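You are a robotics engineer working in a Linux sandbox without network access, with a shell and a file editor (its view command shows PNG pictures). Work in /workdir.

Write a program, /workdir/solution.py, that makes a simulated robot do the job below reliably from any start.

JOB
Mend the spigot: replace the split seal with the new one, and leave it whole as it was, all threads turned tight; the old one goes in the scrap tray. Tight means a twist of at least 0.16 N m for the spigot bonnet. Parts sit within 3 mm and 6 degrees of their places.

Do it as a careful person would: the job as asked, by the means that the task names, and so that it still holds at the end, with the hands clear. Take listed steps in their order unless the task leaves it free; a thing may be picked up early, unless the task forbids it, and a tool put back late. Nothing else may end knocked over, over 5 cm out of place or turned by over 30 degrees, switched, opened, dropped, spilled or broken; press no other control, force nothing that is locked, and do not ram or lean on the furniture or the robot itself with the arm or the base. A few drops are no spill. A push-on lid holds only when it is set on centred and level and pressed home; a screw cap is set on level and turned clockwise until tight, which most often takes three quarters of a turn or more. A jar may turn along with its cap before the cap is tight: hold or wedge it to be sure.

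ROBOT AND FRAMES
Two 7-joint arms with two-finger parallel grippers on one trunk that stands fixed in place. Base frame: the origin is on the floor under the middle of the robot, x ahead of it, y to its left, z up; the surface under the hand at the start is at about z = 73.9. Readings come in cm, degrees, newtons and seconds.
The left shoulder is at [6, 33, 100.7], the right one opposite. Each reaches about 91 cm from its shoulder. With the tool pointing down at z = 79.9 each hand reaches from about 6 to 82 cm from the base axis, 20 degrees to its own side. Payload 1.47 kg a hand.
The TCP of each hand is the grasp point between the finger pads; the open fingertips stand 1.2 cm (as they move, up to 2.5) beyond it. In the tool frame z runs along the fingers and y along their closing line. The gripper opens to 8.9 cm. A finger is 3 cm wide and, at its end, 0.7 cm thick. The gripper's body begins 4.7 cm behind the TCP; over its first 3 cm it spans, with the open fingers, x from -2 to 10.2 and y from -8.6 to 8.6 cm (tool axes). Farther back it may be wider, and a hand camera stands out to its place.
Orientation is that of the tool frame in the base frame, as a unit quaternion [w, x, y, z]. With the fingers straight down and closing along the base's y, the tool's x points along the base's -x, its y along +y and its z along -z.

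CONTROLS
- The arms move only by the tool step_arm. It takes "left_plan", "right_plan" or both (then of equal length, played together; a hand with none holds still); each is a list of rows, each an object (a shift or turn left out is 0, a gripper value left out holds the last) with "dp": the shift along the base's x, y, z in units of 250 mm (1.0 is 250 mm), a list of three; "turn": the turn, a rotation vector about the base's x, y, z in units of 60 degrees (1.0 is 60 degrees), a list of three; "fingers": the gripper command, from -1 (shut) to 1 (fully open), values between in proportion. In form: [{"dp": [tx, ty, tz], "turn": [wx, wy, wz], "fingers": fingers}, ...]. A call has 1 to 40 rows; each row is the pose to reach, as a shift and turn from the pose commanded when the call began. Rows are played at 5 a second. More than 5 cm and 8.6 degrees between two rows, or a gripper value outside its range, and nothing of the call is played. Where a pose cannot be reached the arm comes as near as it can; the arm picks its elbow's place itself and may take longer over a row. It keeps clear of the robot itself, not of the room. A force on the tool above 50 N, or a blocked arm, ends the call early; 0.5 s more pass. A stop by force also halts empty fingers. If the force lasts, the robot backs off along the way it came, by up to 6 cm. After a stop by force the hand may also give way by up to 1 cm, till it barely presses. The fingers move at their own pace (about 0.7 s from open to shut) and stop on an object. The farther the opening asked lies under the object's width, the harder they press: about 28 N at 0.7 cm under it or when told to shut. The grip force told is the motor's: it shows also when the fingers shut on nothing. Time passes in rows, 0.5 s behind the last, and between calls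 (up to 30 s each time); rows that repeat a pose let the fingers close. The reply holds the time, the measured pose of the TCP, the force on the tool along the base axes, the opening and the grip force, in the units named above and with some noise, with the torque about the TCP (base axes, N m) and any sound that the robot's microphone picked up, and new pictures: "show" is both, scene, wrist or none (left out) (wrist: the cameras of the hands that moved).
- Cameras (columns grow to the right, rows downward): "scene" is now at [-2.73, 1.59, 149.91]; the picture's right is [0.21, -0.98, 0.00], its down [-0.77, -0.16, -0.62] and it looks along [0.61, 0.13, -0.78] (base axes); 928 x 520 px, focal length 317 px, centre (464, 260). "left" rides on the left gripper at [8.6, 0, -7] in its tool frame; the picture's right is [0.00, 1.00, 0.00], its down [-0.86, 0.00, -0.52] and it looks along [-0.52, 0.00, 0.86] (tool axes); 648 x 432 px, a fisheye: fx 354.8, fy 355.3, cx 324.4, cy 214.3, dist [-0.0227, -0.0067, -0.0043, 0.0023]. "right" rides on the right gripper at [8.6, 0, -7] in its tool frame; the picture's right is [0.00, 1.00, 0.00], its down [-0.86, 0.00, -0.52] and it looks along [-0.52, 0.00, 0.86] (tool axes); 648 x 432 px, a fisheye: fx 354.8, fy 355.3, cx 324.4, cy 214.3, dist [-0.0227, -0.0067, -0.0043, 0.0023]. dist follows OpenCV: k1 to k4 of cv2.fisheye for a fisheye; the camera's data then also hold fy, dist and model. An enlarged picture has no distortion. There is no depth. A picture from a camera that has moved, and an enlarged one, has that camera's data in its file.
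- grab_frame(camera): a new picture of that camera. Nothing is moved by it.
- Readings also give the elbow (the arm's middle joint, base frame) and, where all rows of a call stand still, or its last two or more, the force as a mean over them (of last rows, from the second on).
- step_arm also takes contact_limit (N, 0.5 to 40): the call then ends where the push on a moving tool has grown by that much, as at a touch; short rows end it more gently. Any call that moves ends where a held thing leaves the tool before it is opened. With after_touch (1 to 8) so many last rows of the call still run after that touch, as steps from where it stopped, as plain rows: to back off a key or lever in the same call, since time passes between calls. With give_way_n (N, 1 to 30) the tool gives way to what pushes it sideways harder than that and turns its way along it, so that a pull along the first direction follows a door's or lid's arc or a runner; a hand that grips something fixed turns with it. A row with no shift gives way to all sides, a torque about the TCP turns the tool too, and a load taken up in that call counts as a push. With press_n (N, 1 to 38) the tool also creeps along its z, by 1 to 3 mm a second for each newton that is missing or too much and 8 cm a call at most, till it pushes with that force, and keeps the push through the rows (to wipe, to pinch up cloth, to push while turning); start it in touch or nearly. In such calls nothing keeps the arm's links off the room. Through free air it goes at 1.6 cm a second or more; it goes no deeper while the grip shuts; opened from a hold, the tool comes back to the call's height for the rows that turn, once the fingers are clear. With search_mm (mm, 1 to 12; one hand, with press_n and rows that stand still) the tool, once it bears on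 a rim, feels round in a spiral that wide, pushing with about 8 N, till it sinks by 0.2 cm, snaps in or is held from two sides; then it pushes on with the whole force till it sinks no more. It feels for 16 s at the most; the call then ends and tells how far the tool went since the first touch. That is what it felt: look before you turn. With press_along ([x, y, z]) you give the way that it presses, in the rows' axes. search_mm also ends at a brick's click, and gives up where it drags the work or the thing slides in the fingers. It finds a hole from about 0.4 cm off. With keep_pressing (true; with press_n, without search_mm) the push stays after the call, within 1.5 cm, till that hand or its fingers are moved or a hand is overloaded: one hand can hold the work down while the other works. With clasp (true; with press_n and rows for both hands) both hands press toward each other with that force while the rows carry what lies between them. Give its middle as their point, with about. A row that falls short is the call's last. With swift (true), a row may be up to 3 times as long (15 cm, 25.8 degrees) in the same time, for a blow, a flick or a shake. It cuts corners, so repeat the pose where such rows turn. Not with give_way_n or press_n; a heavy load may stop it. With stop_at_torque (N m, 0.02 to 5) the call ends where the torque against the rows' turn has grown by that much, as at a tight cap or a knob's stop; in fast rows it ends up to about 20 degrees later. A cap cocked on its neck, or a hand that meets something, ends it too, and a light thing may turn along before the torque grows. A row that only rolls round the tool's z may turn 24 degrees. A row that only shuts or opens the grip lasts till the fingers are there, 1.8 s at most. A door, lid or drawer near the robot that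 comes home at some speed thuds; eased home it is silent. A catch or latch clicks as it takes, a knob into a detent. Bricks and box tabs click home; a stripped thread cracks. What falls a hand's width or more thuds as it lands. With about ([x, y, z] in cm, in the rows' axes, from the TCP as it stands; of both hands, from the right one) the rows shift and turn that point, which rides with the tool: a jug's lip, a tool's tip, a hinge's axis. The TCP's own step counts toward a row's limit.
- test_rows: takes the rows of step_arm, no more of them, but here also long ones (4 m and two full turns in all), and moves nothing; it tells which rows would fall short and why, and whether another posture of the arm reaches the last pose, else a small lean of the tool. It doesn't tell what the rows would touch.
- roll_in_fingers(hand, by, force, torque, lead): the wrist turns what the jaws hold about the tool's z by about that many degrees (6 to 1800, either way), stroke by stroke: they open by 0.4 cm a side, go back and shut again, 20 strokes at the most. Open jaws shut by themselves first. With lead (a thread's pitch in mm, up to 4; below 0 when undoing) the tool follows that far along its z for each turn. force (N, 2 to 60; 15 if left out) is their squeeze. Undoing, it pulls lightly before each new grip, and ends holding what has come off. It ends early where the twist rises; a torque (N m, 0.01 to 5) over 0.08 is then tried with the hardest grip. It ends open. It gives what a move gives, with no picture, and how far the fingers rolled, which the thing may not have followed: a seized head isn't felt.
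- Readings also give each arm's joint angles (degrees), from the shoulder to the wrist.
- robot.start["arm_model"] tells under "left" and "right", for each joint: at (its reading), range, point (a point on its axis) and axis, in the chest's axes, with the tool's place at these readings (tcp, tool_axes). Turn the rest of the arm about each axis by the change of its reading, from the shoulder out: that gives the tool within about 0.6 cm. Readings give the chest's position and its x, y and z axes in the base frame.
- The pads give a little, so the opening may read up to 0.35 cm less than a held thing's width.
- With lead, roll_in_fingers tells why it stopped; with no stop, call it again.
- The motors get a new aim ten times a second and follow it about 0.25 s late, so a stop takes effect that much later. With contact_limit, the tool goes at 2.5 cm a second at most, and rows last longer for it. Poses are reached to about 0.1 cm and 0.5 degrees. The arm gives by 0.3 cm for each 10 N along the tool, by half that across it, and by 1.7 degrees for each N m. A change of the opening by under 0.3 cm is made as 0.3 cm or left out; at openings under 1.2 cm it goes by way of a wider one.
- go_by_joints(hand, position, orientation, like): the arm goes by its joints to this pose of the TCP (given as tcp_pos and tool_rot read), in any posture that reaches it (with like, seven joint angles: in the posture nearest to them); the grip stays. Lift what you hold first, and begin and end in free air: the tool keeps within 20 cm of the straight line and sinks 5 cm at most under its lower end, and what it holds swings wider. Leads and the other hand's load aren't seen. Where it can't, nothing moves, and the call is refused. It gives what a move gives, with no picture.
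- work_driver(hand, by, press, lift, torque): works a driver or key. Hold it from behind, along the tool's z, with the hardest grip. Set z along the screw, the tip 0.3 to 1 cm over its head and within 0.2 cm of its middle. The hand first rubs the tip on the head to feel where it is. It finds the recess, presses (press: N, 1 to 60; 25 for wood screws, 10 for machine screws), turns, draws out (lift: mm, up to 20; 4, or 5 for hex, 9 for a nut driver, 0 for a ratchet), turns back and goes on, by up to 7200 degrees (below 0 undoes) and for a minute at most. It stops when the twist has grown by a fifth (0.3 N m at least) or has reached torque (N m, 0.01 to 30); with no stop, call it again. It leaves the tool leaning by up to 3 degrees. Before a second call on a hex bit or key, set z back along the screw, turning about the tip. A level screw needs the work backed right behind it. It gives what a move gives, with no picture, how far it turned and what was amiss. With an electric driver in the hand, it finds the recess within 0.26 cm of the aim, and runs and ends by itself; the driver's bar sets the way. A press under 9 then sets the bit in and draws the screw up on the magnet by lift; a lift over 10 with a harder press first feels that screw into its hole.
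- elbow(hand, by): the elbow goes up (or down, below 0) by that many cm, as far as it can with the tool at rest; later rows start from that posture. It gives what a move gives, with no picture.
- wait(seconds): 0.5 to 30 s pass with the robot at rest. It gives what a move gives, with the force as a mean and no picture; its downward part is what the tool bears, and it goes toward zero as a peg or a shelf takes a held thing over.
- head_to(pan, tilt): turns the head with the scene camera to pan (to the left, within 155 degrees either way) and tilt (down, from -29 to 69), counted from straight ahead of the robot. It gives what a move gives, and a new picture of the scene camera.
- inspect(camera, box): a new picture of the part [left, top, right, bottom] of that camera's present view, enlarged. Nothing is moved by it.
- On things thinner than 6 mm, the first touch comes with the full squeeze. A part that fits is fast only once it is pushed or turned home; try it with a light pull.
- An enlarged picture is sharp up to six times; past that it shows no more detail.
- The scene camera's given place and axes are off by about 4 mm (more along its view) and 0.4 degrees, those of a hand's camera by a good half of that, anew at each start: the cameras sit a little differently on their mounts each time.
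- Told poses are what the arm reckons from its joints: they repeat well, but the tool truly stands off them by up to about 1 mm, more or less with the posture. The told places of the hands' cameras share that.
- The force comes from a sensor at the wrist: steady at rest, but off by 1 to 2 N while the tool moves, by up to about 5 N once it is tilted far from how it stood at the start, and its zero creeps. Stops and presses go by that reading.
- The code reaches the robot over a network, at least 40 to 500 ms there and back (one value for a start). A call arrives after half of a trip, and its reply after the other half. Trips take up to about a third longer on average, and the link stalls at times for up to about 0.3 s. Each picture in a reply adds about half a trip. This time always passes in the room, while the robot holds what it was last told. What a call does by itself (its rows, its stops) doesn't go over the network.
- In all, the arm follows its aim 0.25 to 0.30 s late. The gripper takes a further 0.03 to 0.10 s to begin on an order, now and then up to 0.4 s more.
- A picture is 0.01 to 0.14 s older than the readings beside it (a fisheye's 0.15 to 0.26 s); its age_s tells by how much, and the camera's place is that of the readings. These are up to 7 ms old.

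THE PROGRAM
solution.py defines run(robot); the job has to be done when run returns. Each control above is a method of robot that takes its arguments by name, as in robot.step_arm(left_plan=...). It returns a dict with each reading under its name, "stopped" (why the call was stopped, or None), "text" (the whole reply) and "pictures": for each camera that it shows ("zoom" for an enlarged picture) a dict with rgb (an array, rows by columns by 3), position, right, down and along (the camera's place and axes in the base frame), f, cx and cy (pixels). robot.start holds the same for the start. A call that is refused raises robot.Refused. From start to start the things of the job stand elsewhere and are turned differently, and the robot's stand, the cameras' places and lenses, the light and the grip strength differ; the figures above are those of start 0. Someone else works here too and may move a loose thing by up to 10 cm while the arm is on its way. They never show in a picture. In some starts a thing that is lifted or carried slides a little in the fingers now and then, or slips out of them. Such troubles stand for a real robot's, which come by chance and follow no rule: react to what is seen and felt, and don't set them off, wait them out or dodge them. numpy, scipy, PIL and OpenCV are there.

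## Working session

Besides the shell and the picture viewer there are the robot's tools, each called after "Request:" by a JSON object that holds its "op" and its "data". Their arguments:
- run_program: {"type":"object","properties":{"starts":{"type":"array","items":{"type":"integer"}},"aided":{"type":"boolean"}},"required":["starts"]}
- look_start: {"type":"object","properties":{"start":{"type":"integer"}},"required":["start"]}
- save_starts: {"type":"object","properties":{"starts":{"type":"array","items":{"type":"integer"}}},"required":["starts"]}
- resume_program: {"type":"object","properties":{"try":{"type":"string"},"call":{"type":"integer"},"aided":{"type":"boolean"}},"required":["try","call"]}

Start 0 reads:
clock: 0.0
left_tcp_pos: [35.11, 17.26, 113.4]
left_tool_rot: [0.0, 0.0, 1.0, 0.0]
left_force: [0.0, 0.0, 0.1]
left_ft_torque: [-0.01, 0.01, 0.01]
left_opening: 8.87
left_grasp_force: 0.0
left_joint angles: [51.0, -28.2, -15.9, 114.7, -7.5, 92.6, -143.4]
left_elbow: [1.21, 41.21, 128.9]
right_tcp_pos: [38.28, -8.32, 116.17]
right_tool_rot: [0.0, 0.001, 1.0, 0.0]
right_force: [0.0, 0.0, 0.0]
right_ft_torque: [0.0, 0.01, -0.01]
right_opening: 8.87
right_grasp_force: 0.2
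right_joint angles: [39.0, -11.1, -1.4, 96.6, -0.3, 94.5, -142.2]
right_elbow: [5.7, -33.4, 130.5]
chest position: [0.01, 0.01, 100.72]
chest axes: [[1.0, 0.0, 0.0], [0.0, 1.0, 0.0], [0.0, 0.0, 1.0]]
head pan, tilt: [12.0, 51.5]
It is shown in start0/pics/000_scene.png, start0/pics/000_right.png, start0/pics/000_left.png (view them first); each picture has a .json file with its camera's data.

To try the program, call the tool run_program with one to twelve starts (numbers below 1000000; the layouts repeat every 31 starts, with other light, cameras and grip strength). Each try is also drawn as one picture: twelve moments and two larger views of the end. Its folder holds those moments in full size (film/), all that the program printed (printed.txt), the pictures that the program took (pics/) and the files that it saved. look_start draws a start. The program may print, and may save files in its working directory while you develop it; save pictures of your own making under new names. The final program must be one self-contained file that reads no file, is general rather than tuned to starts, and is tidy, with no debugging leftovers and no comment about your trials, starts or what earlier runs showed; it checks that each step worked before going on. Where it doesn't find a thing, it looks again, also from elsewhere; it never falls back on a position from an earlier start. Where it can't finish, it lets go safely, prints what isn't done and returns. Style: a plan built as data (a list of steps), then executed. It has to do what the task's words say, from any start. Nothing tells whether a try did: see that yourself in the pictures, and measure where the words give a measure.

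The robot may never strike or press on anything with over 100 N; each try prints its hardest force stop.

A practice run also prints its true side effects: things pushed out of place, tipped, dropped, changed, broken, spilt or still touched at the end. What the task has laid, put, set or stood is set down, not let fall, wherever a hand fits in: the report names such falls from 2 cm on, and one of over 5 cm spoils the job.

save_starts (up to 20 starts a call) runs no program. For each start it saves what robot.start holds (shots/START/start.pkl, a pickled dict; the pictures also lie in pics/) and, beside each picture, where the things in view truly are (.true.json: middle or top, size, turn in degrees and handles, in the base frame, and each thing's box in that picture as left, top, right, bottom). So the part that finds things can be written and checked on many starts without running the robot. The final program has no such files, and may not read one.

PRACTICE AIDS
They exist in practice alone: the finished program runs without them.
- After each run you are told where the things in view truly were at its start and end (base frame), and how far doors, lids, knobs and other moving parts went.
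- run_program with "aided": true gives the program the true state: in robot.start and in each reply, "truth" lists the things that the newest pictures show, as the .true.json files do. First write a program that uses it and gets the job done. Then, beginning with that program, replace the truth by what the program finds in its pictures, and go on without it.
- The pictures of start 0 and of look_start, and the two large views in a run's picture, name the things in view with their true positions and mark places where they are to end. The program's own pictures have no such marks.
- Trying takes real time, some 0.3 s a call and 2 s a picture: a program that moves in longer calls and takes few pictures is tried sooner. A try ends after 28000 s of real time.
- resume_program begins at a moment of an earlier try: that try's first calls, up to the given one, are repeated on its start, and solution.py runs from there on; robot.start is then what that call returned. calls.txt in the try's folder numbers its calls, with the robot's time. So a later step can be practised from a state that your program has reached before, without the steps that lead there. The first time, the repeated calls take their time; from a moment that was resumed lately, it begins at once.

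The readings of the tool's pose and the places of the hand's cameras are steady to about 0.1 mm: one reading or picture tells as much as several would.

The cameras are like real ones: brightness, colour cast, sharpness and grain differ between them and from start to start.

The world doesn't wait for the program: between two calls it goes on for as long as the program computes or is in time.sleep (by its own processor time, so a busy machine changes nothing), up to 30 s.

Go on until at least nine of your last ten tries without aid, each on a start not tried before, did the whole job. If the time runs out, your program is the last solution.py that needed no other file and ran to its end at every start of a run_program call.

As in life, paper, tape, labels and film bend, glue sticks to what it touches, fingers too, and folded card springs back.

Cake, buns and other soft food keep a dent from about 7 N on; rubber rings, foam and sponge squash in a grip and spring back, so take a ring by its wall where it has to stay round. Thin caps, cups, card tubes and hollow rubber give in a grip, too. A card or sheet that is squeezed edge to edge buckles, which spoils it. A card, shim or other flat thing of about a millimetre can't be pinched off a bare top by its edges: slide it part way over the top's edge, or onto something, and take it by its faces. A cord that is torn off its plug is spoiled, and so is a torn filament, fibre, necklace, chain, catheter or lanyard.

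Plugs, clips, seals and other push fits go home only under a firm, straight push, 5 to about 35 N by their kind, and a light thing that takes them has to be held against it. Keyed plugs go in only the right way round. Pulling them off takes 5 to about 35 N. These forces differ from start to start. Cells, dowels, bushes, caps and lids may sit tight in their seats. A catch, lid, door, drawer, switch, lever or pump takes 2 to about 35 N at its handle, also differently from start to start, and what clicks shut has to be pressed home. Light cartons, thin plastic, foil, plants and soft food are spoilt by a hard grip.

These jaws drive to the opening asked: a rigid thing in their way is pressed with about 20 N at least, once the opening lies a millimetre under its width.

```bash
cd /workdir; ls -laR . | head -50; cat start0/pics/*.json; nproc; free -g; python3 -c "import cv2, scipy, numpy; print(cv2.__version__, scipy.__version__, numpy.__version__)"
```

```text
.:
total 16
drwxr-xr-x  4 agent agent 4096 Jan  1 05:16 .
drwxr-xr-x 22 root  root  4096 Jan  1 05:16 ..
drwxr-xr-x  2 agent agent 4096 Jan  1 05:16 pics
drwxr-xr-x  3 agent agent 4096 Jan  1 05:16 start0

./pics:
total 8
drwxr-xr-x 2 agent agent 4096 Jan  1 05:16 .
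drwxr-xr-x 4 agent agent 4096 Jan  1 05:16 ..

./start0:
total 12
drwxr-xr-x 3 agent agent 4096 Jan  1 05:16 .
drwxr-xr-x 4 agent agent 4096 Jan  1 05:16 ..
drwxr-xr-x 2 agent agent 4096 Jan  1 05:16 pics

./start0/pics:
total 1416
drwxr-xr-x 2 agent agent   4096 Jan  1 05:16 .
drwxr-xr-x 3 agent agent   4096 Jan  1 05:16 ..
-rw-r--r-- 1 agent agent    272 Jan  1  1970 000_left.json
-rw-r--r-- 1 agent agent 360449 Jan  1  1970 000_left.png
-rw-r--r-- 1 agent agent    269 Jan  1  1970 000_right.json
-rw-r--r-- 1 agent agent 413854 Jan  1  1970 000_right.png
-rw-r--r-- 1 agent agent    194 Jan  1  1970 000_scene.json
-rw-r--r-- 1 agent agent 644421 Jan  1  1970 000_scene.png
{"position": [26.56, 17.24, 120.49], "right": [-0.0003, 1.0, 0.0015], "down": [0.8563, -0.0006, 0.5164], "along": [0.5164, 0.0014, -0.8563], "f": 354.8, "cx": 324.4, "cy": 214.3, "fy": 355.3, "dist": [-0.0227, -0.0067, -0.0043, 0.0023], "model": "fisheye", "age_s": 0.243}{"position": [29.73, -8.26, 123.23], "right": [0.0013, 1.0, 0.0008], "down": [0.8564, -0.0015, 0.5163], "along": [0.5163, -0.0, -0.8564], "f": 354.8, "cx": 324.4, "cy": 214.3, "fy": 355.3, "dist": [-0.0227, -0.0067, -0.0043, 0.0023], "model": "fisheye", "age_s": 0.257}{"position": [-2.73, 1.59, 149.91], "right": [0.2077, -0.9782, 0.0], "down": [-0.7659, -0.1626, -0.6221], "along": [0.6085, 0.1292, -0.783], "f": 316.8, "cx": 464.0, "cy": 260.0, "age_s": 0.108}2
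               total        used        free      shared  buff/cache   available
Mem:               3           0           3           0           0           3
Swap:              0           0           0
4.12.0 1.16.1 2.3.5
```

View /workdir/start0/pics/000_scene.png

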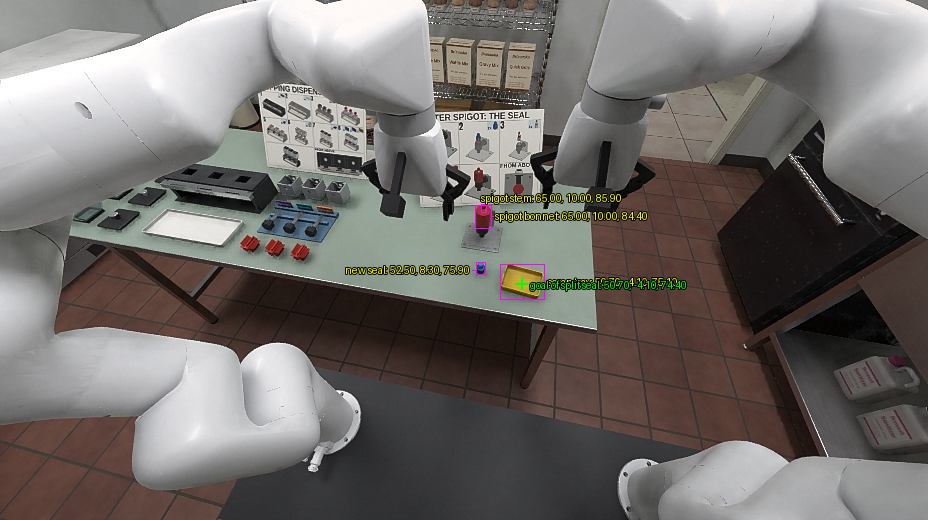

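View /workdir/start0/pics/000_right.png

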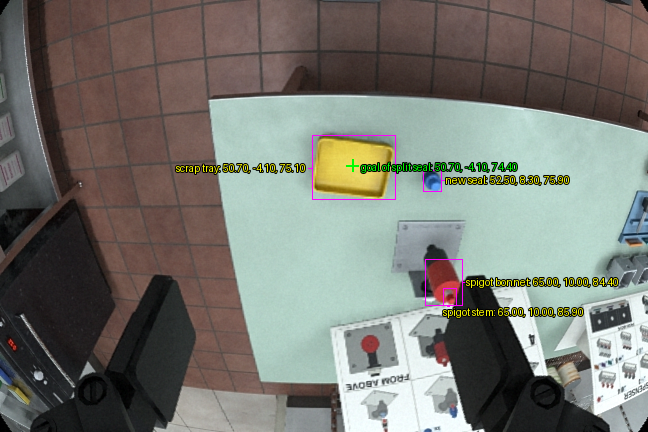

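View /workdir/start0/pics/000_left.png

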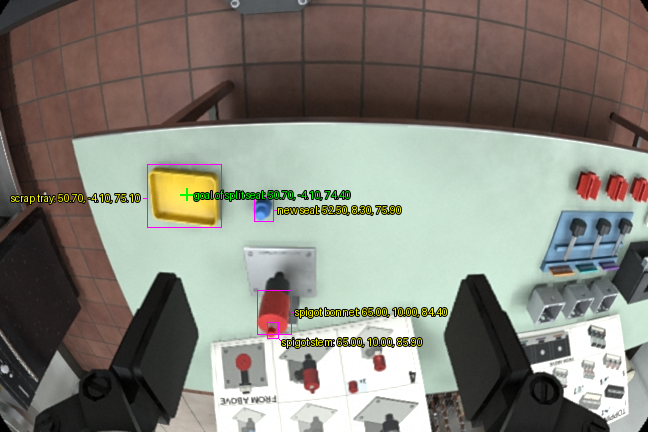

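Request:
{"op": "save_starts", "data": {"starts": [0,1,2,3,4,5,6,7,8,9,10,11,12,13,14,15,16,17,18,19]}}

```text
shots/0: start.pkl, pics/000_scene.true.json, pics/000_right.true.json, pics/000_left.true.json
shots/1: start.pkl, pics/000_scene.true.json, pics/000_right.true.json, pics/000_left.true.json
shots/2: start.pkl, pics/000_scene.true.json, pics/000_right.true.json, pics/000_left.true.json
shots/3: start.pkl, pics/000_scene.true.json, pics/000_right.true.json, pics/000_left.true.json
shots/4: start.pkl, pics/000_scene.true.json, pics/000_right.true.json, pics/000_left.true.json
shots/5: start.pkl, pics/000_scene.true.json, pics/000_right.true.json, pics/000_left.true.json
shots/6: start.pkl, pics/000_scene.true.json, pics/000_right.true.json, pics/000_left.true.json
shots/7: start.pkl, pics/000_scene.true.json, pics/000_right.true.json, pics/000_left.true.json
shots/8: start.pkl, pics/000_scene.true.json, pics/000_right.true.json, pics/000_left.true.json
shots/9: start.pkl, pics/000_scene.true.json, pics/000_right.true.json, pics/000_left.true.json
shots/10: start.pkl, pics/000_scene.true.json, pics/000_right.true.json, pics/000_left.true.json
shots/11: start.pkl, pics/000_scene.true.json, pics/000_right.true.json, pics/000_left.true.json
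shots/12: start.pkl, pics/000_scene.true.json, pics/000_right.true.json, pics/000_left.true.json
shots/13: start.pkl, pics/000_scene.true.json, pics/000_right.true.json, pics/000_left.true.json
shots/14: start.pkl, pics/000_scene.true.json, pics/000_right.true.json, pics/000_left.true.json
shots/15: start.pkl, pics/000_scene.true.json, pics/000_right.true.json, pics/000_left.true.json
shots/16: start.pkl, pics/000_scene.true.json, pics/000_right.true.json, pics/000_left.true.json
shots/17: start.pkl, pics/000_scene.true.json, pics/000_right.true.json, pics/000_left.true.json
shots/18: start.pkl, pics/000_scene.true.json, pics/000_right.true.json, pics/000_left.true.json
shots/19: start.pkl, pics/000_scene.true.json, pics/000_right.true.json, pics/000_left.true.json
```

```bash
cd /workdir; ls -R shots | head -30; cat shots/0/pics/*.true.json
```

```text
shots:
0
1
10
11
12
13
14
15
16
17
18
19
2
3
4
5
6
7
8
9

shots/0:
pics
start.pkl

shots/0/pics:
000_left.json
000_left.png
000_left.true.json
{"time_s": 0.0, "things": [{"name": "new seal", "centre": [52.5, 8.3, 75.9], "size": [2.6, 2.6, 3.8], "yaw": -60.0, "tilt": 0, "foot_top_z": [74.0, 77.8], "box": [254, 197, 273, 221]}, {"name": "spigot stem", "centre": [65.0, 10.0, 85.9], "size": [2.4, 2.4, 6.2], "yaw": -90.0, "tilt": 0, "foot_top_z": [82.8, 89.0], "box": [267, 322, 278, 338]}, {"name": "spigot bonnet", "centre": [65.0, 10.0, 84.4], "size": [4.4, 4.4, 5.0], "yaw": -90.0, "tilt": 0, "foot_top_z": [81.9, 86.8], "box": [257, 290, 291, 334]}, {"name": "scrap", "top": [50.7, -4.1, 74.4], "size": [10.4, 7.9], "yaw": 83.0}, {"name": "scrap tray", "centre": [50.7, -4.1, 75.1], "size": [11.0, 8.5, 2.2], "yaw": 83.0, "tilt": 0, "foot_top_z": [74.0, 76.2], "box": [147, 164, 221, 227]}]}{"time_s": 0.0, "things": [{"name": "new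 seal", "centre": [52.5, 8.3, 75.9], "size": [2.6, 2.6, 3.8], "yaw": -60.0, "tilt": 0, "foot_top_z": [74.0, 77.8], "box": [423, 170, 441, 191]}, {"name": "spigot stem", "centre": [65.0, 10.0, 85.9], "size": [2.4, 2.4, 6.2], "yaw": -90.0, "tilt": 0, "foot_top_z": [82.8, 89.0], "box": [443, 288, 456, 305]}, {"name": "spigot bonnet", "centre": [65.0, 10.0, 84.4], "size": [4.4, 4.4, 5.0], "yaw": -90.0, "tilt": 0, "foot_top_z": [81.9, 86.8], "box": [425, 259, 462, 305]}, {"name": "scrap", "top": [50.7, -4.1, 74.4], "size": [10.4, 7.9], "yaw": 83.0}, {"name": "scrap tray", "centre": [50.7, -4.1, 75.1], "size": [11.0, 8.5, 2.2], "yaw": 83.0, "tilt": 0, "foot_top_z": [74.0, 76.2], "box": [312, 135, 395, 199]}]}{"time_s": 0.0, "things": [{"name": "new seal", "centre": [52.5, 8.3, 75.9], "size": [2.6, 2.6, 3.8], "yaw": -60.0, "tilt": 0, "foot_top_z": [74.0, 77.8], "box": [476, 262, 485, 274]}, {"name": "spigot stem", "centre": [65.0, 10.0, 85.9], "size": [2.4, 2.4, 6.2], "yaw": -90.0, "tilt": 0, "foot_top_z": [82.8, 89.0], "box": [481, 204, 486, 212]}, {"name": "spigot bonnet", "centre": [65.0, 10.0, 84.4], "size": [4.4, 4.4, 5.0], "yaw": -90.0, "tilt": 0, "foot_top_z": [81.9, 86.8], "box": [475, 205, 491, 228]}, {"name": "scrap", "top": [50.7, -4.1, 74.4], "size": [10.4, 7.9], "yaw": 83.0}, {"name": "scrap tray", "centre": [50.7, -4.1, 75.1], "size": [11.0, 8.5, 2.2], "yaw": 83.0, "tilt": 0, "foot_top_z": [74.0, 76.2], "box": [500, 264, 544, 299]}]}
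```

Request:
{"op": "save_starts", "data": {"starts": [20,21,22,23,24,25,26,27,28,29,30]}}

```text
shots/20: start.pkl, pics/000_scene.true.json, pics/000_right.true.json, pics/000_left.true.json
shots/21: start.pkl, pics/000_scene.true.json, pics/000_right.true.json, pics/000_left.true.json
shots/22: start.pkl, pics/000_scene.true.json, pics/000_right.true.json, pics/000_left.true.json
shots/23: start.pkl, pics/000_scene.true.json, pics/000_right.true.json, pics/000_left.true.json
shots/24: start.pkl, pics/000_scene.true.json, pics/000_right.true.json, pics/000_left.true.json
shots/25: start.pkl, pics/000_scene.true.json, pics/000_right.true.json, pics/000_left.true.json
shots/26: start.pkl, pics/000_scene.true.json, pics/000_right.true.json, pics/000_left.true.json
shots/27: start.pkl, pics/000_scene.true.json, pics/000_right.true.json, pics/000_left.true.json
shots/28: start.pkl, pics/000_scene.true.json, pics/000_right.true.json, pics/000_left.true.json
shots/29: start.pkl, pics/000_scene.true.json, pics/000_right.true.json, pics/000_left.true.json
shots/30: start.pkl, pics/000_scene.true.json, pics/000_right.true.json, pics/000_left.true.json
```

```bash
cd /workdir; cat > summ.py <<'E'
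import json,pickle,glob,os
for s in range(31):
    if not os.path.exists(f'shots/{s}'): continue
    d=pickle.load(open(f'shots/{s}/start.pkl','rb'))
    T={}
    for f in glob.glob(f'shots/{s}/pics/*.true.json'):
        for t in json.load(open(f))['things']: T[t['name']]=t
    print(s,'L',d['left_tcp_pos'],'R',d['right_tcp_pos'],d['head pan, tilt'])
    for n,t in T.items():
        if n!='scrap': print('    ',n,t.get('centre'),t['size'],t['yaw'],t.get('foot_top_z'))
d=pickle.load(open(f'shots/0/start.pkl','rb'))
print(d.keys()); print(d['arm_model']); print(d['text'])
E
python3 summ.py
```

```text
0 L [35.11, 17.26, 113.4] R [38.28, -8.32, 116.17] [12.0, 51.5]
     new seal [52.5, 8.3, 75.9] [2.6, 2.6, 3.8] -60.0 [74.0, 77.8]
     spigot stem [65.0, 10.0, 85.9] [2.4, 2.4, 6.2] -90.0 [82.8, 89.0]
     spigot bonnet [65.0, 10.0, 84.4] [4.4, 4.4, 5.0] -90.0 [81.9, 86.8]
     scrap tray [50.7, -4.1, 75.1] [11.0, 8.5, 2.2] 83.0 [74.0, 76.2]
1 L [33.55, 20.15, 112.68] R [36.0, -15.48, 112.34] [3.5, 45.7]
     new seal [61.2, 2.2, 75.9] [2.6, 2.6, 3.8] -151.0 [74.0, 77.8]
     spigot stem [70.0, 10.0, 85.9] [2.4, 2.4, 6.2] -90.0 [82.8, 89.0]
     spigot bonnet [70.0, 10.0, 84.4] [4.4, 4.4, 5.0] -90.0 [81.9, 86.8]
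2 L [39.93, 23.44, 109.04] R [37.77, -10.43, 113.05] [7.7, 45.1]
     new seal [63.1, 1.4, 75.9] [2.6, 2.6, 3.8] 91.0 [74.0, 77.8]
     spigot stem [65.0, 15.0, 85.9] [2.4, 2.4, 6.2] -90.0 [82.8, 89.0]
     spigot bonnet [65.0, 15.0, 84.4] [4.4, 4.4, 5.0] -90.0 [81.9, 86.8]
3 L [42.44, 43.33, 114.62] R [46.24, -0.88, 107.64] [10.1, 48.7]
     new seal [48.3, 25.1, 75.9] [2.6, 2.6, 3.8] -135.0 [74.0, 77.8]
     spigot stem [60.0, 20.0, 85.9] [2.4, 2.4, 6.2] -90.0 [82.8, 89.0]
     spigot bonnet [60.0, 20.0, 84.4] [4.4, 4.4, 5.0] -90.0 [81.9, 86.8]
     scrap tray [59.3, 5.6, 75.1] [11.0, 8.5, 2.2] -81.0 [74.0, 76.2]
4 L [35.6, 29.49, 115.49] R [38.44, -7.3, 112.21] [10.4, 48.3]
     new seal [63.8, 5.9, 75.9] [2.6, 2.6, 3.8] -170.0 [74.0, 77.8]
     spigot stem [70.0, 20.0, 85.9] [2.4, 2.4, 6.2] -90.0 [82.8, 89.0]
     spigot bonnet [70.0, 20.0, 84.4] [4.4, 4.4, 5.0] -90.0 [81.9, 86.8]
     scrap tray [59.8, -4.8, 75.1] [11.0, 8.5, 2.2] -163.0 [74.0, 76.2]
5 L [34.33, 18.84, 115.26] R [37.54, -11.1, 115.41] [2.4, 51.4]
     new seal [62.7, 10.6, 75.9] [2.6, 2.6, 3.8] 141.0 [74.0, 77.8]
     spigot stem [60.0, 0.0, 85.9] [2.4, 2.4, 6.2] -90.0 [82.8, 89.0]
     spigot bonnet [60.0, 0.0, 84.4] [4.4, 4.4, 5.0] -90.0 [81.9, 86.8]
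     scrap tray [44.2, -1.4, 75.1] [11.0, 8.5, 2.2] 10.0 [74.0, 76.2]
6 L [39.7, 23.88, 111.01] R [37.13, -12.38, 114.72] [9.1, 50.7]
     new seal [54.5, 4.8, 75.9] [2.6, 2.6, 3.8] 147.0 [74.0, 77.8]
     spigot stem [65.0, 15.0, 85.9] [2.4, 2.4, 6.2] -90.0 [82.8, 89.0]
     spigot bonnet [65.0, 15.0, 84.4] [4.4, 4.4, 5.0] -90.0 [81.9, 86.8]
     scrap tray [51.9, -6.5, 75.1] [11.0, 8.5, 2.2] 1.0 [74.0, 76.2]
7 L [36.16, 15.11, 112.5] R [35.72, -15.92, 109.48] [-0.7, 50.6]
     new seal [72.8, -5.9, 75.9] [2.6, 2.6, 3.8] 153.0 [74.0, 77.8]
     spigot stem [60.0, 5.0, 85.9] [2.4, 2.4, 6.2] -90.0 [82.8, 89.0]
     spigot bonnet [60.0, 5.0, 84.4] [4.4, 4.4, 5.0] -90.0 [81.9, 86.8]
     scrap tray [55.9, -20.3, 75.1] [11.0, 8.5, 2.2] -123.0 [74.0, 76.2]
8 L [39.99, 23.26, 109.91] R [37.8, -10.18, 110.36] [1.5, 51.8]
     new seal [62.7, -3.6, 75.9] [2.6, 2.6, 3.8] -76.0 [74.0, 77.8]
     spigot stem [60.0, 20.0, 85.9] [2.4, 2.4, 6.2] -90.0 [82.8, 89.0]
     spigot bonnet [60.0, 20.0, 84.4] [4.4, 4.4, 5.0] -90.0 [81.9, 86.8]
     scrap tray [46.4, -4.3, 75.1] [11.0, 8.5, 2.2] -172.0 [74.0, 76.2]
9 L [35.3, 17.01, 114.01] R [34.71, -18.15, 112.29] [-9.5, 50.9]
     new seal [51.2, -2.4, 75.9] [2.6, 2.6, 3.8] -23.0 [74.0, 77.8]
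     spigot stem [65.0, 5.0, 85.9] [2.4, 2.4, 6.2] -90.0 [82.8, 89.0]
     spigot bonnet [65.0, 5.0, 84.4] [4.4, 4.4, 5.0] -90.0 [81.9, 86.8]
10 L [34.36, 18.72, 113.08] R [37.04, -12.66, 109.56] [-3.2, 48.3]
     new seal [59.4, -21.1, 75.9] [2.6, 2.6, 3.8] 38.0 [74.0, 77.8]
     spigot stem [65.0, 10.0, 85.9] [2.4, 2.4, 6.2] -90.0 [82.8, 89.0]
     spigot bonnet [65.0, 10.0, 84.4] [4.4, 4.4, 5.0] -90.0 [81.9, 86.8]
     scrap tray [53.6, -0.9, 75.1] [11.0, 8.5, 2.2] 147.0 [74.0, 76.2]
11 L [35.9, 15.65, 111.57] R [35.32, -16.86, 115.75] [-5.6, 51.5]
     new seal [46.8, -1.4, 75.9] [2.6, 2.6, 3.8] -47.0 [74.0, 77.8]
     spigot stem [60.0, 5.0, 85.9] [2.4, 2.4, 6.2] -90.0 [82.8, 89.0]
     spigot bonnet [60.0, 5.0, 84.4] [4.4, 4.4, 5.0] -90.0 [81.9, 86.8]
     scrap tray [46.1, -14.6, 75.1] [11.0, 8.5, 2.2] 54.0 [74.0, 76.2]
12 L [32.42, 21.9, 113.42] R [37.7, -10.66, 115.17] [-5.3, 50.9]
     new seal [66.4, -0.8, 75.9] [2.6, 2.6, 3.8] -124.0 [74.0, 77.8]
     spigot stem [65.0, 15.0, 85.9] [2.4, 2.4, 6.2] -90.0 [82.8, 89.0]
     spigot bonnet [65.0, 15.0, 84.4] [4.4, 4.4, 5.0] -90.0 [81.9, 86.8]
     scrap tray [52.9, -7.2, 75.1] [11.0, 8.5, 2.2] 167.0 [74.0, 76.2]
13 L [37.45, 11.38, 109.17] R [33.2, -20.85, 115.51] [-5.7, 52.5]
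     new seal [40.5, -11.6, 75.9] [2.6, 2.6, 3.8] -152.0 [74.0, 77.8]
     spigot stem [60.0, 0.0, 85.9] [2.4, 2.4, 6.2] -90.0 [82.8, 89.0]
     spigot bonnet [60.0, 0.0, 84.4] [4.4, 4.4, 5.0] -90.0 [81.9, 86.8]
14 L [35.89, 29.22, 109.27] R [38.7, -5.74, 106.65] [3.6, 52.6]
     new seal [42.9, 13.9, 75.9] [2.6, 2.6, 3.8] -53.0 [74.0, 77.8]
     spigot stem [55.0, 15.0, 85.9] [2.4, 2.4, 6.2] -90.0 [82.8, 89.0]
     spigot bonnet [55.0, 15.0, 84.4] [4.4, 4.4, 5.0] -90.0 [81.9, 86.8]
     scrap tray [63.4, 0.5, 75.1] [11.0, 8.5, 2.2] 42.0 [74.0, 76.2]
15 L [39.06, 24.78, 108.54] R [37.68, -10.66, 116.65] [-6.2, 47.6]
     new seal [71.7, 0.0, 75.9] [2.6, 2.6, 3.8] 160.0 [74.0, 77.8]
     spigot stem [65.0, 10.0, 85.9] [2.4, 2.4, 6.2] -90.0 [82.8, 89.0]
     spigot bonnet [65.0, 10.0, 84.4] [4.4, 4.4, 5.0] -90.0 [81.9, 86.8]
16 L [34.19, 19.01, 114.34] R [36.86, -13.33, 113.46] [1.7, 47.4]
     new seal [54.1, -3.9, 75.9] [2.6, 2.6, 3.8] -133.0 [74.0, 77.8]
     spigot stem [70.0, 10.0, 85.9] [2.4, 2.4, 6.2] -90.0 [82.8, 89.0]
     spigot bonnet [70.0, 10.0, 84.4] [4.4, 4.4, 5.0] -90.0 [81.9, 86.8]
17 L [37.98, 9.55, 108.01] R [34.42, -18.62, 114.88] [-11.1, 53.3]
     new seal [44.9, -3.2, 75.9] [2.6, 2.6, 3.8] -79.0 [74.0, 77.8]
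     spigot stem [55.0, 0.0, 85.9] [2.4, 2.4, 6.2] -90.0 [82.8, 89.0]
     spigot bonnet [55.0, 0.0, 84.4] [4.4, 4.4, 5.0] -90.0 [81.9, 86.8]
18 L [35.71, 16.07, 110.25] R [37.17, -12.37, 110.55] [-0.6, 50.2]
     new seal [63.7, -6.9, 75.9] [2.6, 2.6, 3.8] -26.0 [74.0, 77.8]
     spigot stem [65.0, 10.0, 85.9] [2.4, 2.4, 6.2] -90.0 [82.8, 89.0]
     spigot bonnet [65.0, 10.0, 84.4] [4.4, 4.4, 5.0] -90.0 [81.9, 86.8]
     scrap tray [50.1, -1.7, 75.1] [11.0, 8.5, 2.2] -58.0 [74.0, 76.2]
19 L [41.38, 20.74, 108.95] R [43.16, -16.75, 107.29] [2.0, 49.5]
     new seal [52.5, -0.6, 75.9] [2.6, 2.6, 3.8] -37.0 [74.0, 77.8]
     spigot stem [65.0, 5.0, 85.9] [2.4, 2.4, 6.2] -90.0 [82.8, 89.0]
     spigot bonnet [65.0, 5.0, 84.4] [4.4, 4.4, 5.0] -90.0 [81.9, 86.8]
     scrap tray [64.6, -17.9, 75.1] [11.0, 8.5, 2.2] -64.0 [74.0, 76.2]
20 L [31.72, 22.94, 116.39] R [38.73, -5.63, 107.79] [4.6, 52.5]
     new seal [55.9, 3.2, 75.9] [2.6, 2.6, 3.8] 129.0 [74.0, 77.8]
     spigot stem [55.0, 15.0, 85.9] [2.4, 2.4, 6.2] -90.0 [82.8, 89.0]
     spigot bonnet [55.0, 15.0, 84.4] [4.4, 4.4, 5.0] -90.0 [81.9, 86.8]
     scrap tray [45.8, -9.2, 75.1] [11.0, 8.5, 2.2] -112.0 [74.0, 76.2]
21 L [37.95, 9.66, 116.67] R [38.95, -24.89, 111.06] [-9.4, 49.6]
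     new seal [54.7, -22.5, 75.9] [2.6, 2.6, 3.8] 84.0 [74.0, 77.8]
     spigot stem [55.0, 0.0, 85.9] [2.4, 2.4, 6.2] -90.0 [82.8, 89.0]
     spigot bonnet [55.0, 0.0, 84.4] [4.4, 4.4, 5.0] -90.0 [81.9, 86.8]
     scrap tray [56.6, -13.6, 75.1] [11.0, 8.5, 2.2] 11.0 [74.0, 76.2]
22 L [35.7, 16.05, 111.67] R [37.81, -10.13, 106.92] [8.6, 55.8]
     new seal [35.1, -1.6, 75.9] [2.6, 2.6, 3.8] 33.0 [74.0, 77.8]
     spigot stem [55.0, 10.0, 85.9] [2.4, 2.4, 6.2] -90.0 [82.8, 89.0]
     spigot bonnet [55.0, 10.0, 84.4] [4.4, 4.4, 5.0] -90.0 [81.9, 86.8]
     scrap tray [53.6, -5.7, 75.1] [11.0, 8.5, 2.2] 122.0 [74.0, 76.2]
23 L [44.02, 14.3, 106.78] R [36.19, -15.01, 112.29] [0.5, 51.2]
     new seal [49.4, -12.7, 75.9] [2.6, 2.6, 3.8] 52.0 [74.0, 77.8]
     spigot stem [55.0, 5.0, 85.9] [2.4, 2.4, 6.2] -90.0 [82.8, 89.0]
     spigot bonnet [55.0, 5.0, 84.4] [4.4, 4.4, 5.0] -90.0 [81.9, 86.8]
     spigot leaflet [78.2, 4.5, 87.3] [42.0, 19.3, 26.5] -82.0 [74.0, 100.5]
     scrap tray [58.3, -11.7, 75.1] [11.0, 8.5, 2.2] -88.0 [74.0, 76.2]
24 L [29.55, 25.71, 116.86] R [38.92, -4.29, 108.8] [1.5, 54.6]
     new seal [52.6, -5.6, 75.9] [2.6, 2.6, 3.8] 28.0 [74.0, 77.8]
     spigot stem [55.0, 20.0, 85.9] [2.4, 2.4, 6.2] -90.0 [82.8, 89.0]
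     spigot bonnet [55.0, 20.0, 84.4] [4.4, 4.4, 5.0] -90.0 [81.9, 86.8]
     scrap tray [42.4, 8.3, 75.1] [11.0, 8.5, 2.2] -21.0 [74.0, 76.2]
25 L [39.57, 23.98, 109.12] R [36.4, -14.48, 115.57] [6.4, 46.4]
     new seal [65.7, 18.8, 75.9] [2.6, 2.6, 3.8] 160.0 [74.0, 77.8]
     spigot stem [65.0, 10.0, 85.9] [2.4, 2.4, 6.2] -90.0 [82.8, 89.0]
     spigot bonnet [65.0, 10.0, 84.4] [4.4, 4.4, 5.0] -90.0 [81.9, 86.8]
26 L [43.73, 42.08, 110.71] R [39.19, -0.54, 113.31] [0.8, 53.9]
     new seal [43.3, 13.2, 75.9] [2.6, 2.6, 3.8] 133.0 [74.0, 77.8]
     spigot stem [55.0, 20.0, 85.9] [2.4, 2.4, 6.2] -90.0 [82.8, 89.0]
     spigot bonnet [55.0, 20.0, 84.4] [4.4, 4.4, 5.0] -90.0 [81.9, 86.8]
     scrap tray [58.6, 3.4, 75.1] [11.0, 8.5, 2.2] 48.0 [74.0, 76.2]
27 L [40.04, 23.15, 106.94] R [36.62, -13.87, 110.89] [7.0, 49.3]
     new seal [51.1, -0.5, 75.9] [2.6, 2.6, 3.8] 92.0 [74.0, 77.8]
     spigot stem [65.0, 10.0, 85.9] [2.4, 2.4, 6.2] -90.0 [82.8, 89.0]
     spigot bonnet [65.0, 10.0, 84.4] [4.4, 4.4, 5.0] -90.0 [81.9, 86.8]
28 L [33.92, 19.47, 111.35] R [35.71, -16.08, 110.51] [-5.2, 49.9]
     new seal [61.5, -4.7, 75.9] [2.6, 2.6, 3.8] -125.0 [74.0, 77.8]
     spigot stem [65.0, 10.0, 85.9] [2.4, 2.4, 6.2] -90.0 [82.8, 89.0]
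     spigot bonnet [65.0, 10.0, 84.4] [4.4, 4.4, 5.0] -90.0 [81.9, 86.8]
     scrap tray [49.5, -12.7, 75.1] [11.0, 8.5, 2.2] 65.0 [74.0, 76.2]
29 L [39.09, 24.78, 111.18] R [36.23, -14.82, 108.2] [3.9, 49.8]
     new seal [50.2, 0.7, 75.9] [2.6, 2.6, 3.8] -13.0 [74.0, 77.8]
     spigot stem [60.0, 10.0, 85.9] [2.4, 2.4, 6.2] -90.0 [82.8, 89.0]
     spigot bonnet [60.0, 10.0, 84.4] [4.4, 4.4, 5.0] -90.0 [81.9, 86.8]
     scrap tray [65.1, -12.3, 75.1] [11.0, 8.5, 2.2] -128.0 [74.0, 76.2]
30 L [39.19, 24.59, 107.97] R [50.44, -8.07, 112.43] [5.7, 47.4]
     new seal [73.2, 5.7, 75.9] [2.6, 2.6, 3.8] 87.0 [74.0, 77.8]
     spigot stem [65.0, 15.0, 85.9] [2.4, 2.4, 6.2] -90.0 [82.8, 89.0]
     spigot bonnet [65.0, 15.0, 84.4] [4.4, 4.4, 5.0] -90.0 [81.9, 86.8]
     scrap tray [60.3, -6.1, 75.1] [11.0, 8.5, 2.2] 22.0 [74.0, 76.2]
dict_keys(['stopped', 'text', 'clock', 'left_tcp_pos', 'left_tool_rot', 'left_force', 'left_ft_torque', 'left_opening', 'left_grasp_force', 'left_joint angles', 'left_elbow', 'right_tcp_pos', 'right_tool_rot', 'right_force', 'right_ft_torque', 'right_opening', 'right_grasp_force', 'right_joint angles', 'right_elbow', 'chest position', 'chest axes', 'head pan, tilt', 'pictures', 'arm_model'])
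{'left': {'at': [51.03, -28.16, -15.89, 114.69, -7.46, 92.57, -143.42], 'range': [[-175.0, 175.0], [-116.0, 118.0], [-175.0, 175.0], [-3.0, 181.0], [-175.0, 175.0], [-95.0, 178.0], [-175.0, 175.0]], 'point': [[6.0, 33.0, 0.0], [6.0, 33.0, 0.0], [-2.7, 43.75, 25.83], [1.22, 41.19, 28.21], [29.01, 21.8, 37.41], [29.01, 21.8, 37.41], [35.11, 17.27, 27.7]], 'axis': [[0.0, 0.0, -1.0], [0.7774, 0.629, 0.0], [0.2968, -0.3669, -0.8816], [0.5959, 0.7926, -0.1292], [-0.802, 0.5957, -0.0442], [0.5963, 0.8028, 0.0006], [0.0001, -0.0008, 1.0]], 'slides': [False, False, False, False, False, False, False], 'tcp': [35.11, 17.28, 12.72], 'tool_axes': [[-1.0, 0.0004, 0.0001], [0.0004, 1.0, 0.0008], [-0.0001, 0.0008, -1.0]]}, 'right': {'at': [39.04, -11.09, -1.41, 96.63, -0.27, 94.47, -142.25], 'range': [[-175.0, 175.0], [-116.0, 118.0], [-175.0, 175.0], [-3.0, 181.0], [-175.0, 175.0], [-95.0, 178.0], [-175.0, 175.0]], 'point': [[6.0, -33.0, 0.0], [6.0, -33.0, 0.0], [1.62, -36.55, 28.75], [5.7, -33.41, 29.76], [32.29, -12.95, 40.15], [32.29, -12.95, 40.15], [38.3, -8.31, 30.45]], 'axis': [[0.0, 0.0, 1.0], [-0.6299, 0.7767, 0.0], [-0.1494, -0.1212, 0.9813], [-0.611, 0.7916, 0.0047], [0.7894, 0.6089, 0.0776], [-0.6107, 0.7918, 0.0001], [-0.0003, -0.0001, -1.0]], 'slides': [False, False, False, False, False, False, False], 'tcp': [38.3, -8.31, 15.47], 'tool_axes': [[-1.0, 0.0019, 0.0003], [0.0019, 1.0, -0.0001], [-0.0003, -0.0001, -1.0]]}}
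clock: 0.0
left_tcp_pos: [35.11, 17.26, 113.4]
left_tool_rot: [0.0, 0.0, 1.0, 0.0]
left_force: [0.0, 0.0, 0.1]
left_ft_torque: [-0.01, 0.01, 0.01]
left_opening: 8.87
left_grasp_force: 0.0
left_joint angles: [51.0, -28.2, -15.9, 114.7, -7.5, 92.6, -143.4]
left_elbow: [1.21, 41.21, 128.9]
right_tcp_pos: [38.28, -8.32, 116.17]
right_tool_rot: [0.0, 0.001, 1.0, 0.0]
right_force: [0.0, 0.0, 0.0]
right_ft_torque: [0.0, 0.01, -0.01]
right_opening: 8.87
right_grasp_force: 0.2
right_joint angles: [39.0, -11.1, -1.4, 96.6, -0.3, 94.5, -142.2]
right_elbow: [5.7, -33.4, 130.5]
chest position: [0.01, 0.01, 100.72]
chest axes: [[1.0, 0.0, 0.0], [0.0, 1.0, 0.0], [0.0, 0.0, 1.0]]
head pan, tilt: [12.0, 51.5]
```

```bash
mkdir -p /workdir/dev; cd /workdir; cat > dev/lib.py <<'E'
import numpy as np, cv2, pickle
from scipy.spatial.transform import Rotation as Rot

def rot_of(q): return Rot.from_quat([q[1],q[2],q[3],q[0]])
def quat_of(R):
    q=R.as_quat(); return [float(q[3]),float(q[0]),float(q[1]),float(q[2])]
DOWN=rot_of([0,0,1,0])
def Rz(a): return Rot.from_euler('z',a,degrees=True)
def Ry(a): return Rot.from_euler('y',a,degrees=True)
def Rx(a): return Rot.from_euler('x',a,degrees=True)

class Bot:
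    def __init__(s,robot):
        s.r=robot; s.last=robot.start
        s.cmd={h:(np.array(s.last[h+'_tcp_pos'],float),rot_of(s.last[h+'_tool_rot'])) for h in('left','right')}
        s.n=0
    def pose(s,h): return np.array(s.last[h+'_tcp_pos'],float),rot_of(s.last[h+'_tool_rot'])
    def sync(s,h): s.cmd[h]=s.pose(h)
    def rep(s,h,tag=''):
        l=s.last
        print(tag,h,'t',l['clock'],'p',l[h+'_tcp_pos'],'q',l[h+'_tool_rot'],'F',l[h+'_force'],'T',l[h+'_ft_torque'],'o',l[h+'_opening'],'g',l[h+'_grasp_force'],'j',l[h+'_joint angles'],'stop',l['stopped'])
    def move(s,h,p=None,R=None,f=None,step=4.0,ang=7.5,hold=0,**kw):
        p0,R0=s.cmd[h]
        p=p0 if p is None else np.array(p,float); R=R0 if R is None else R
        dp=p-p0; rv=(R*R0.inv()).as_rotvec(degrees=True)
        n=max(1,int(np.ceil(max(np.linalg.norm(dp)/step,np.linalg.norm(rv)/ang))))
        done=0
        while done<n:
            m=min(40-hold,n-done)
            rows=[]
            for i in range(1,m+1):
                row={'dp':list(map(float,dp*i/n/25)),'turn':list(map(float,rv*i/n/60))}
                if f is not None: row['fingers']=float(f)
                rows.append(row)
            done+=m
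            if done==n: rows+= [rows[-1]]*hold
            s.last=s.r.step_arm(**{h+'_plan':rows},**kw)
            if s.last['stopped']:
                s.sync(h); s.rep(h,'STOP'); return s.last
        s.cmd[h]=(p,R)
        return s.last
    def grab(s,cam):
        r=s.r.grab_frame(camera=cam); return r['pictures'][cam]
    def zoom(s,cam,box):
        r=s.r.inspect(camera=cam,box=[int(b) for b in box]); return r['pictures']['zoom']
E
cat > dev/e1.py <<'E'
def run(robot):
    b=Bot(robot)
    b.move('right',[30,-35,112]); b.rep('right')
    b.move('left',[30,38,112]); b.rep('left')
    r=robot.head_to(pan=8,tilt=42); print(r['text'])
    z=b.zoom('scene',[400,150,560,290])
    print({k:v for k,v in z.items() if k!='rgb'},z['rgb'].shape)
    b.move('left',[52,10,104],Ry(-45)*DOWN,hold=1); b.rep('left')
    p=b.grab('left')
    b.zoom('left',[160,60,480,300])
    b.move('left',[62,10,101],Ry(-40)*DOWN,hold=1); b.rep('left')
    p=b.grab('left')
    b.zoom('left',[160,60,330,230])
    b.zoom('left',[320,60,490,230])
    b.move('left',[45,10,100],Ry(-40)*DOWN,hold=1); b.rep('left')
    b.move('left',[52,10,86],Ry(-30)*DOWN,hold=1); b.rep('left')
    p=b.grab('left')
    b.zoom('left',[230,60,420,300])
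    b.move('left',[45,10,100],DOWN,hold=1); b.rep('left')
    b.move('left',[52.5,8.3,82],DOWN,hold=1); b.rep('left')
    p=b.grab('left')
    b.zoom('left',[264,60,384,220])
E
cat dev/lib.py dev/e1.py > solution.py
```

```text
(no output)
```

Request:
{"op": "run_program", "data": {"starts": [0], "aided": true}}

```text
start 0: the program ran to its end; ended at 23 s after 19 calls; force stops 0; side effects: none; picture: runs/003_start0/film.png
truly, at the start (base frame, cm): new seal middle [52.5, 8.3, 75.9], turned -60.0 degrees; spigot stem middle [65.0, 10.0, 85.9], turned -90.0 degrees; spigot bonnet middle [65.0, 10.0, 84.4], turned -90.0 degrees; scrap top [50.7, -4.1, 74.4], turned 83.0 degrees; scrap tray middle [50.7, -4.1, 75.1], turned 83.0 degrees
truly, at the end (base frame, cm): new seal middle [53.8, 16.6, 75.9], turned -8.0 degrees; spigot stem middle [65.0, 10.0, 85.9], turned -90.0 degrees; spigot bonnet middle [65.0, 10.0, 84.4], turned -90.0 degrees; scrap top [50.7, -4.1, 74.4], turned 83.0 degrees; scrap tray middle [50.7, -4.1, 75.1], turned 83.0 degrees; spigot leaflet middle [90.3, 15.7, 87.3], turned -75.0 degrees
 right t 2.3 p [30.0, -34.97, 111.96] q [0.0, 0.001, 1.0, 0.002] F [-0.2, 0.3, -0.1] T [-0.04, -0.04, 0.0] o 8.87 g 0.2 j [33.6, -49.5, -20.3, 127.5, -15.4, 99.7, -162.5] stop None
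 left t 4.4 p [29.96, 38.09, 112.03] q [0.0, 0.0, 1.0, -0.001] F [0.2, 0.0, 0.0] T [0.0, 0.02, 0.0] o 8.87 g 0.0 j [41.4, -53.6, -26.8, 126.2, -21.8, 103.2, -160.5] stop None
clock: 5.8
left_tcp_pos: [29.99, 38.03, 112.05]
left_tool_rot: [0.0, 0.0, 1.0, 0.001]
left_force: [0.1, 0.1, 0.1]
left_ft_torque: [-0.01, 0.01, -0.01]
left_opening: 8.87
left_grasp_force: 0.1
left_joint angles: [41.4, -53.4, -26.7, 126.2, -21.8, 103.2, -160.4]
left_elbow: [-7.99, 48.48, 121.9]
right_tcp_pos: [30.0, -34.95, 111.97]
right_tool_rot: [0.0, 0.001, 1.0, 0.0]
right_force: [0.0, 0.3, 0.3]
right_ft_torque: [-0.04, -0.01, 0.0]
right_opening: 8.87
right_grasp_force: 0.0
right_joint angles: [33.6, -49.4, -20.2, 127.5, -15.4, 99.7, -162.4]
right_elbow: [-8.92, -44.99, 123.52]
chest position: [0.01, 0.01, 100.72]
chest axes: [[1.0, 0.0, 0.0], [0.0, 1.0, 0.0], [0.0, 0.0, 1.0]]
head pan, tilt: [8.0, 42.1]
{'position': array([ -1.84,   1.17, 151.24]), 'right': array([ 0.1384, -0.9904,  0.    ]), 'down': array([-0.6639, -0.0928, -0.7421]), 'along': array([ 0.7349,  0.1027, -0.6703]), 'f': 1176.8, 'cx': 404.6, 'cy': 408.6, 'age_s': 0.078} (520, 928, 3)
 left t 9.4 p [51.97, 9.98, 104.0] q [0.383, 0.001, 0.924, 0.0] F [0.1, 0.0, 0.3] T [-0.01, 0.05, 0.0] o 8.87 g 0.1 j [39.3, -14.8, -7.9, 135.1, -53.6, 29.6, -108.3] stop None
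 left t 12.0 p [62.0, 10.04, 100.96] q [0.342, -0.001, 0.94, 0.0] F [0.4, 0.1, 0.2] T [-0.02, 0.07, 0.0] o 8.87 g 0.1 j [37.0, 4.7, -13.0, 118.9, -37.9, 23.9, -125.0] stop None
 left t 15.3 p [45.01, 10.05, 99.96] q [0.343, -0.001, 0.939, 0.0] F [0.5, 0.0, 0.1] T [0.0, 0.07, 0.0] o 8.87 g 0.2 j [40.7, -22.4, -4.0, 145.6, -49.5, 32.5, -106.2] stop None
 left t 17.1 p [52.05, 10.02, 85.98] q [0.258, 0.002, 0.966, 0.0] F [0.2, 0.2, 0.4] T [-0.04, 0.05, -0.01] o 8.87 g 0.1 j [35.0, 7.2, -9.0, 136.1, -51.2, 15.0, -106.6] stop None
 left t 19.9 p [44.96, 10.06, 100.05] q [0.0, 0.001, 1.0, -0.003] F [-0.1, 0.2, 0.0] T [-0.01, -0.02, -0.01] o 8.87 g 0.1 j [33.5, -4.6, -3.0, 116.6, 0.0, 67.9, -149.6] stop None
 left t 21.9 p [52.47, 8.31, 81.97] q [0.0, 0.001, 1.0, 0.001] F [0.0, 0.1, 0.4] T [-0.03, 0.01, -0.01] o 8.87 g 0.1 j [33.5, 21.8, -5.9, 114.4, 3.1, 44.0, -154.2] stop None
```

```bash
cd /workdir; ls runs/003_start0 runs/003_start0/pics; cat runs/003_start0/calls.txt
```

```text
runs/003_start0:
calls.txt
film
film.png
pics
printed.txt
solution.py

runs/003_start0/pics:
000_left.json
000_left.png
000_right.json
000_right.png
000_scene.json
000_scene.png
003_scene.json
003_scene.png
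004_zoom.json
004_zoom.png
006_left.json
006_left.png
007_zoom.json
007_zoom.png
010_left.json
010_left.png
011_zoom.json
011_zoom.png
012_zoom.json
012_zoom.png
016_left.json
016_left.png
017_zoom.json
017_zoom.png
020_left.json
020_left.png
022_zoom.json
022_zoom.png
1 2.3 s step_arm
2 4.4 s step_arm
3 5.8 s head_to
4 6.2 s inspect
5 9.4 s step_arm
6 9.7 s grab_frame
7 10.2 s inspect
8 12.0 s step_arm
9 12.3 s grab_frame
10 12.7 s inspect
11 13.1 s inspect
12 15.3 s step_arm
13 17.1 s step_arm
14 17.5 s grab_frame
15 17.9 s inspect
16 19.9 s step_arm
17 21.9 s step_arm
18 22.3 s grab_frame
19 22.7 s inspect
```

View /workdir/runs/003_start0/film.png

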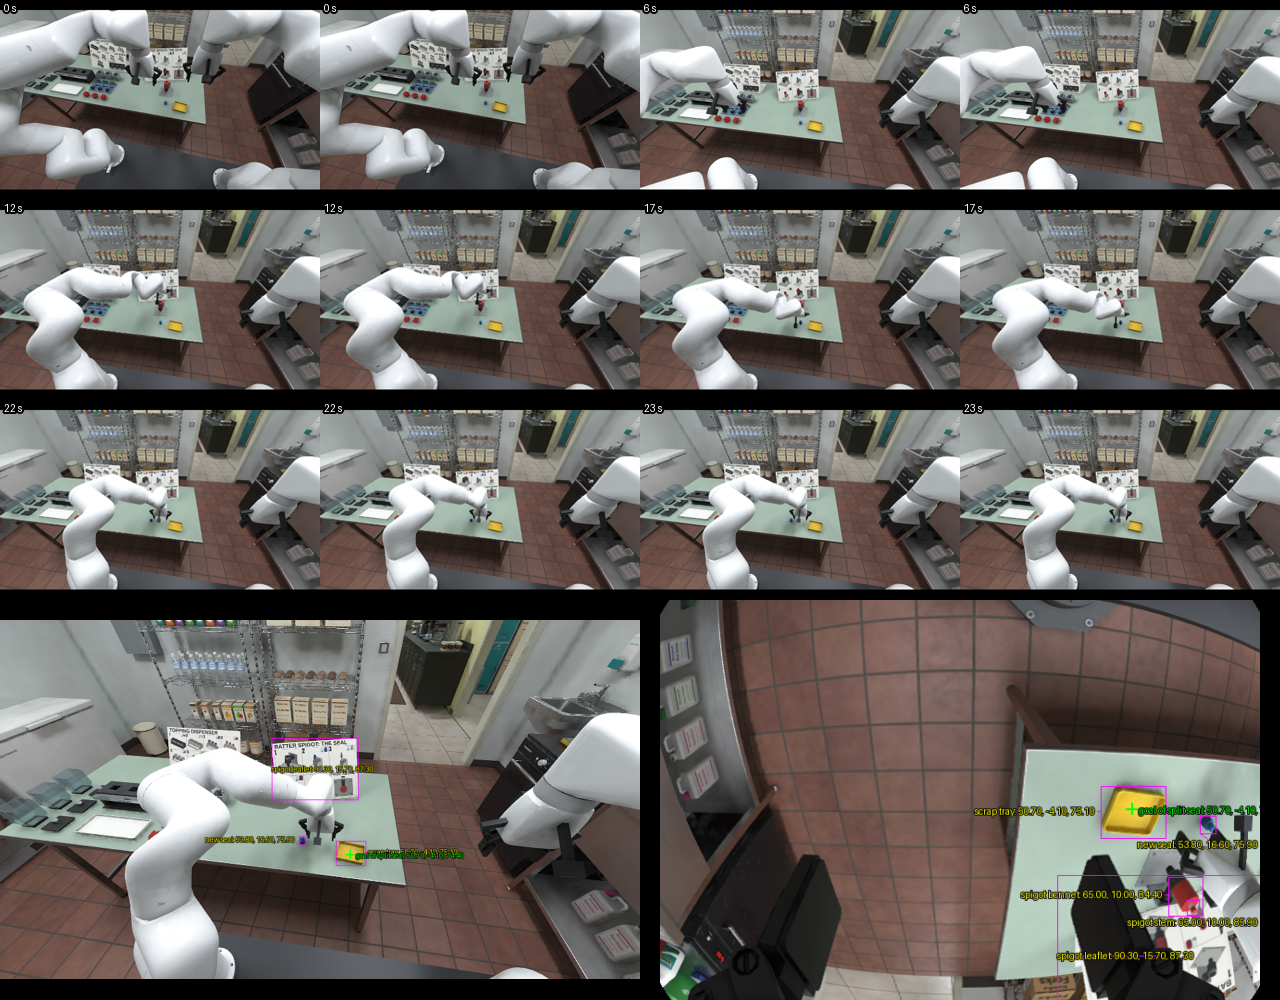

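```bash
cd /workdir; cat > dev/mont.py <<'E'
import sys,cv2,numpy as np
# mont.py out cols height [r] files...
out=sys.argv[1]; cols=int(sys.argv[2]); H=int(sys.argv[3]); fs=sys.argv[4:]
rot=fs[0]=='r'
if rot: fs=fs[1:]
ims=[]
for f in fs:
    im=cv2.imread(f)
    if rot: im=im[::-1,::-1]
    im=cv2.resize(im,(int(im.shape[1]*H/im.shape[0]),H),interpolation=cv2.INTER_AREA if H<im.shape[0] else cv2.INTER_CUBIC)
    cv2.putText(im,'/'.join(x for x in f.split('/')[-3:] if x!='pics')[-30:],(3,14),0,0.45,(0,255,255),1)
    ims.append(im)
W=max(i.shape[1] for i in ims)
rows=(len(ims)+cols-1)//cols
M=np.zeros((rows*H,cols*W,3),np.uint8)
for k,i in enumerate(ims): M[k//cols*H:(k//cols+1)*H,k%cols*W:k%cols*W+i.shape[1]]=i
cv2.imwrite(out,M)
E
P=runs/003_start0/pics; python3 dev/mont.py /tmp/a.png 2 432 r $P/006_left.png $P/007_zoom.png $P/010_left.png $P/011_zoom.png $P/012_zoom.png $P/016_left.png $P/017_zoom.png $P/020_left.png
```

```text
(no output)
```

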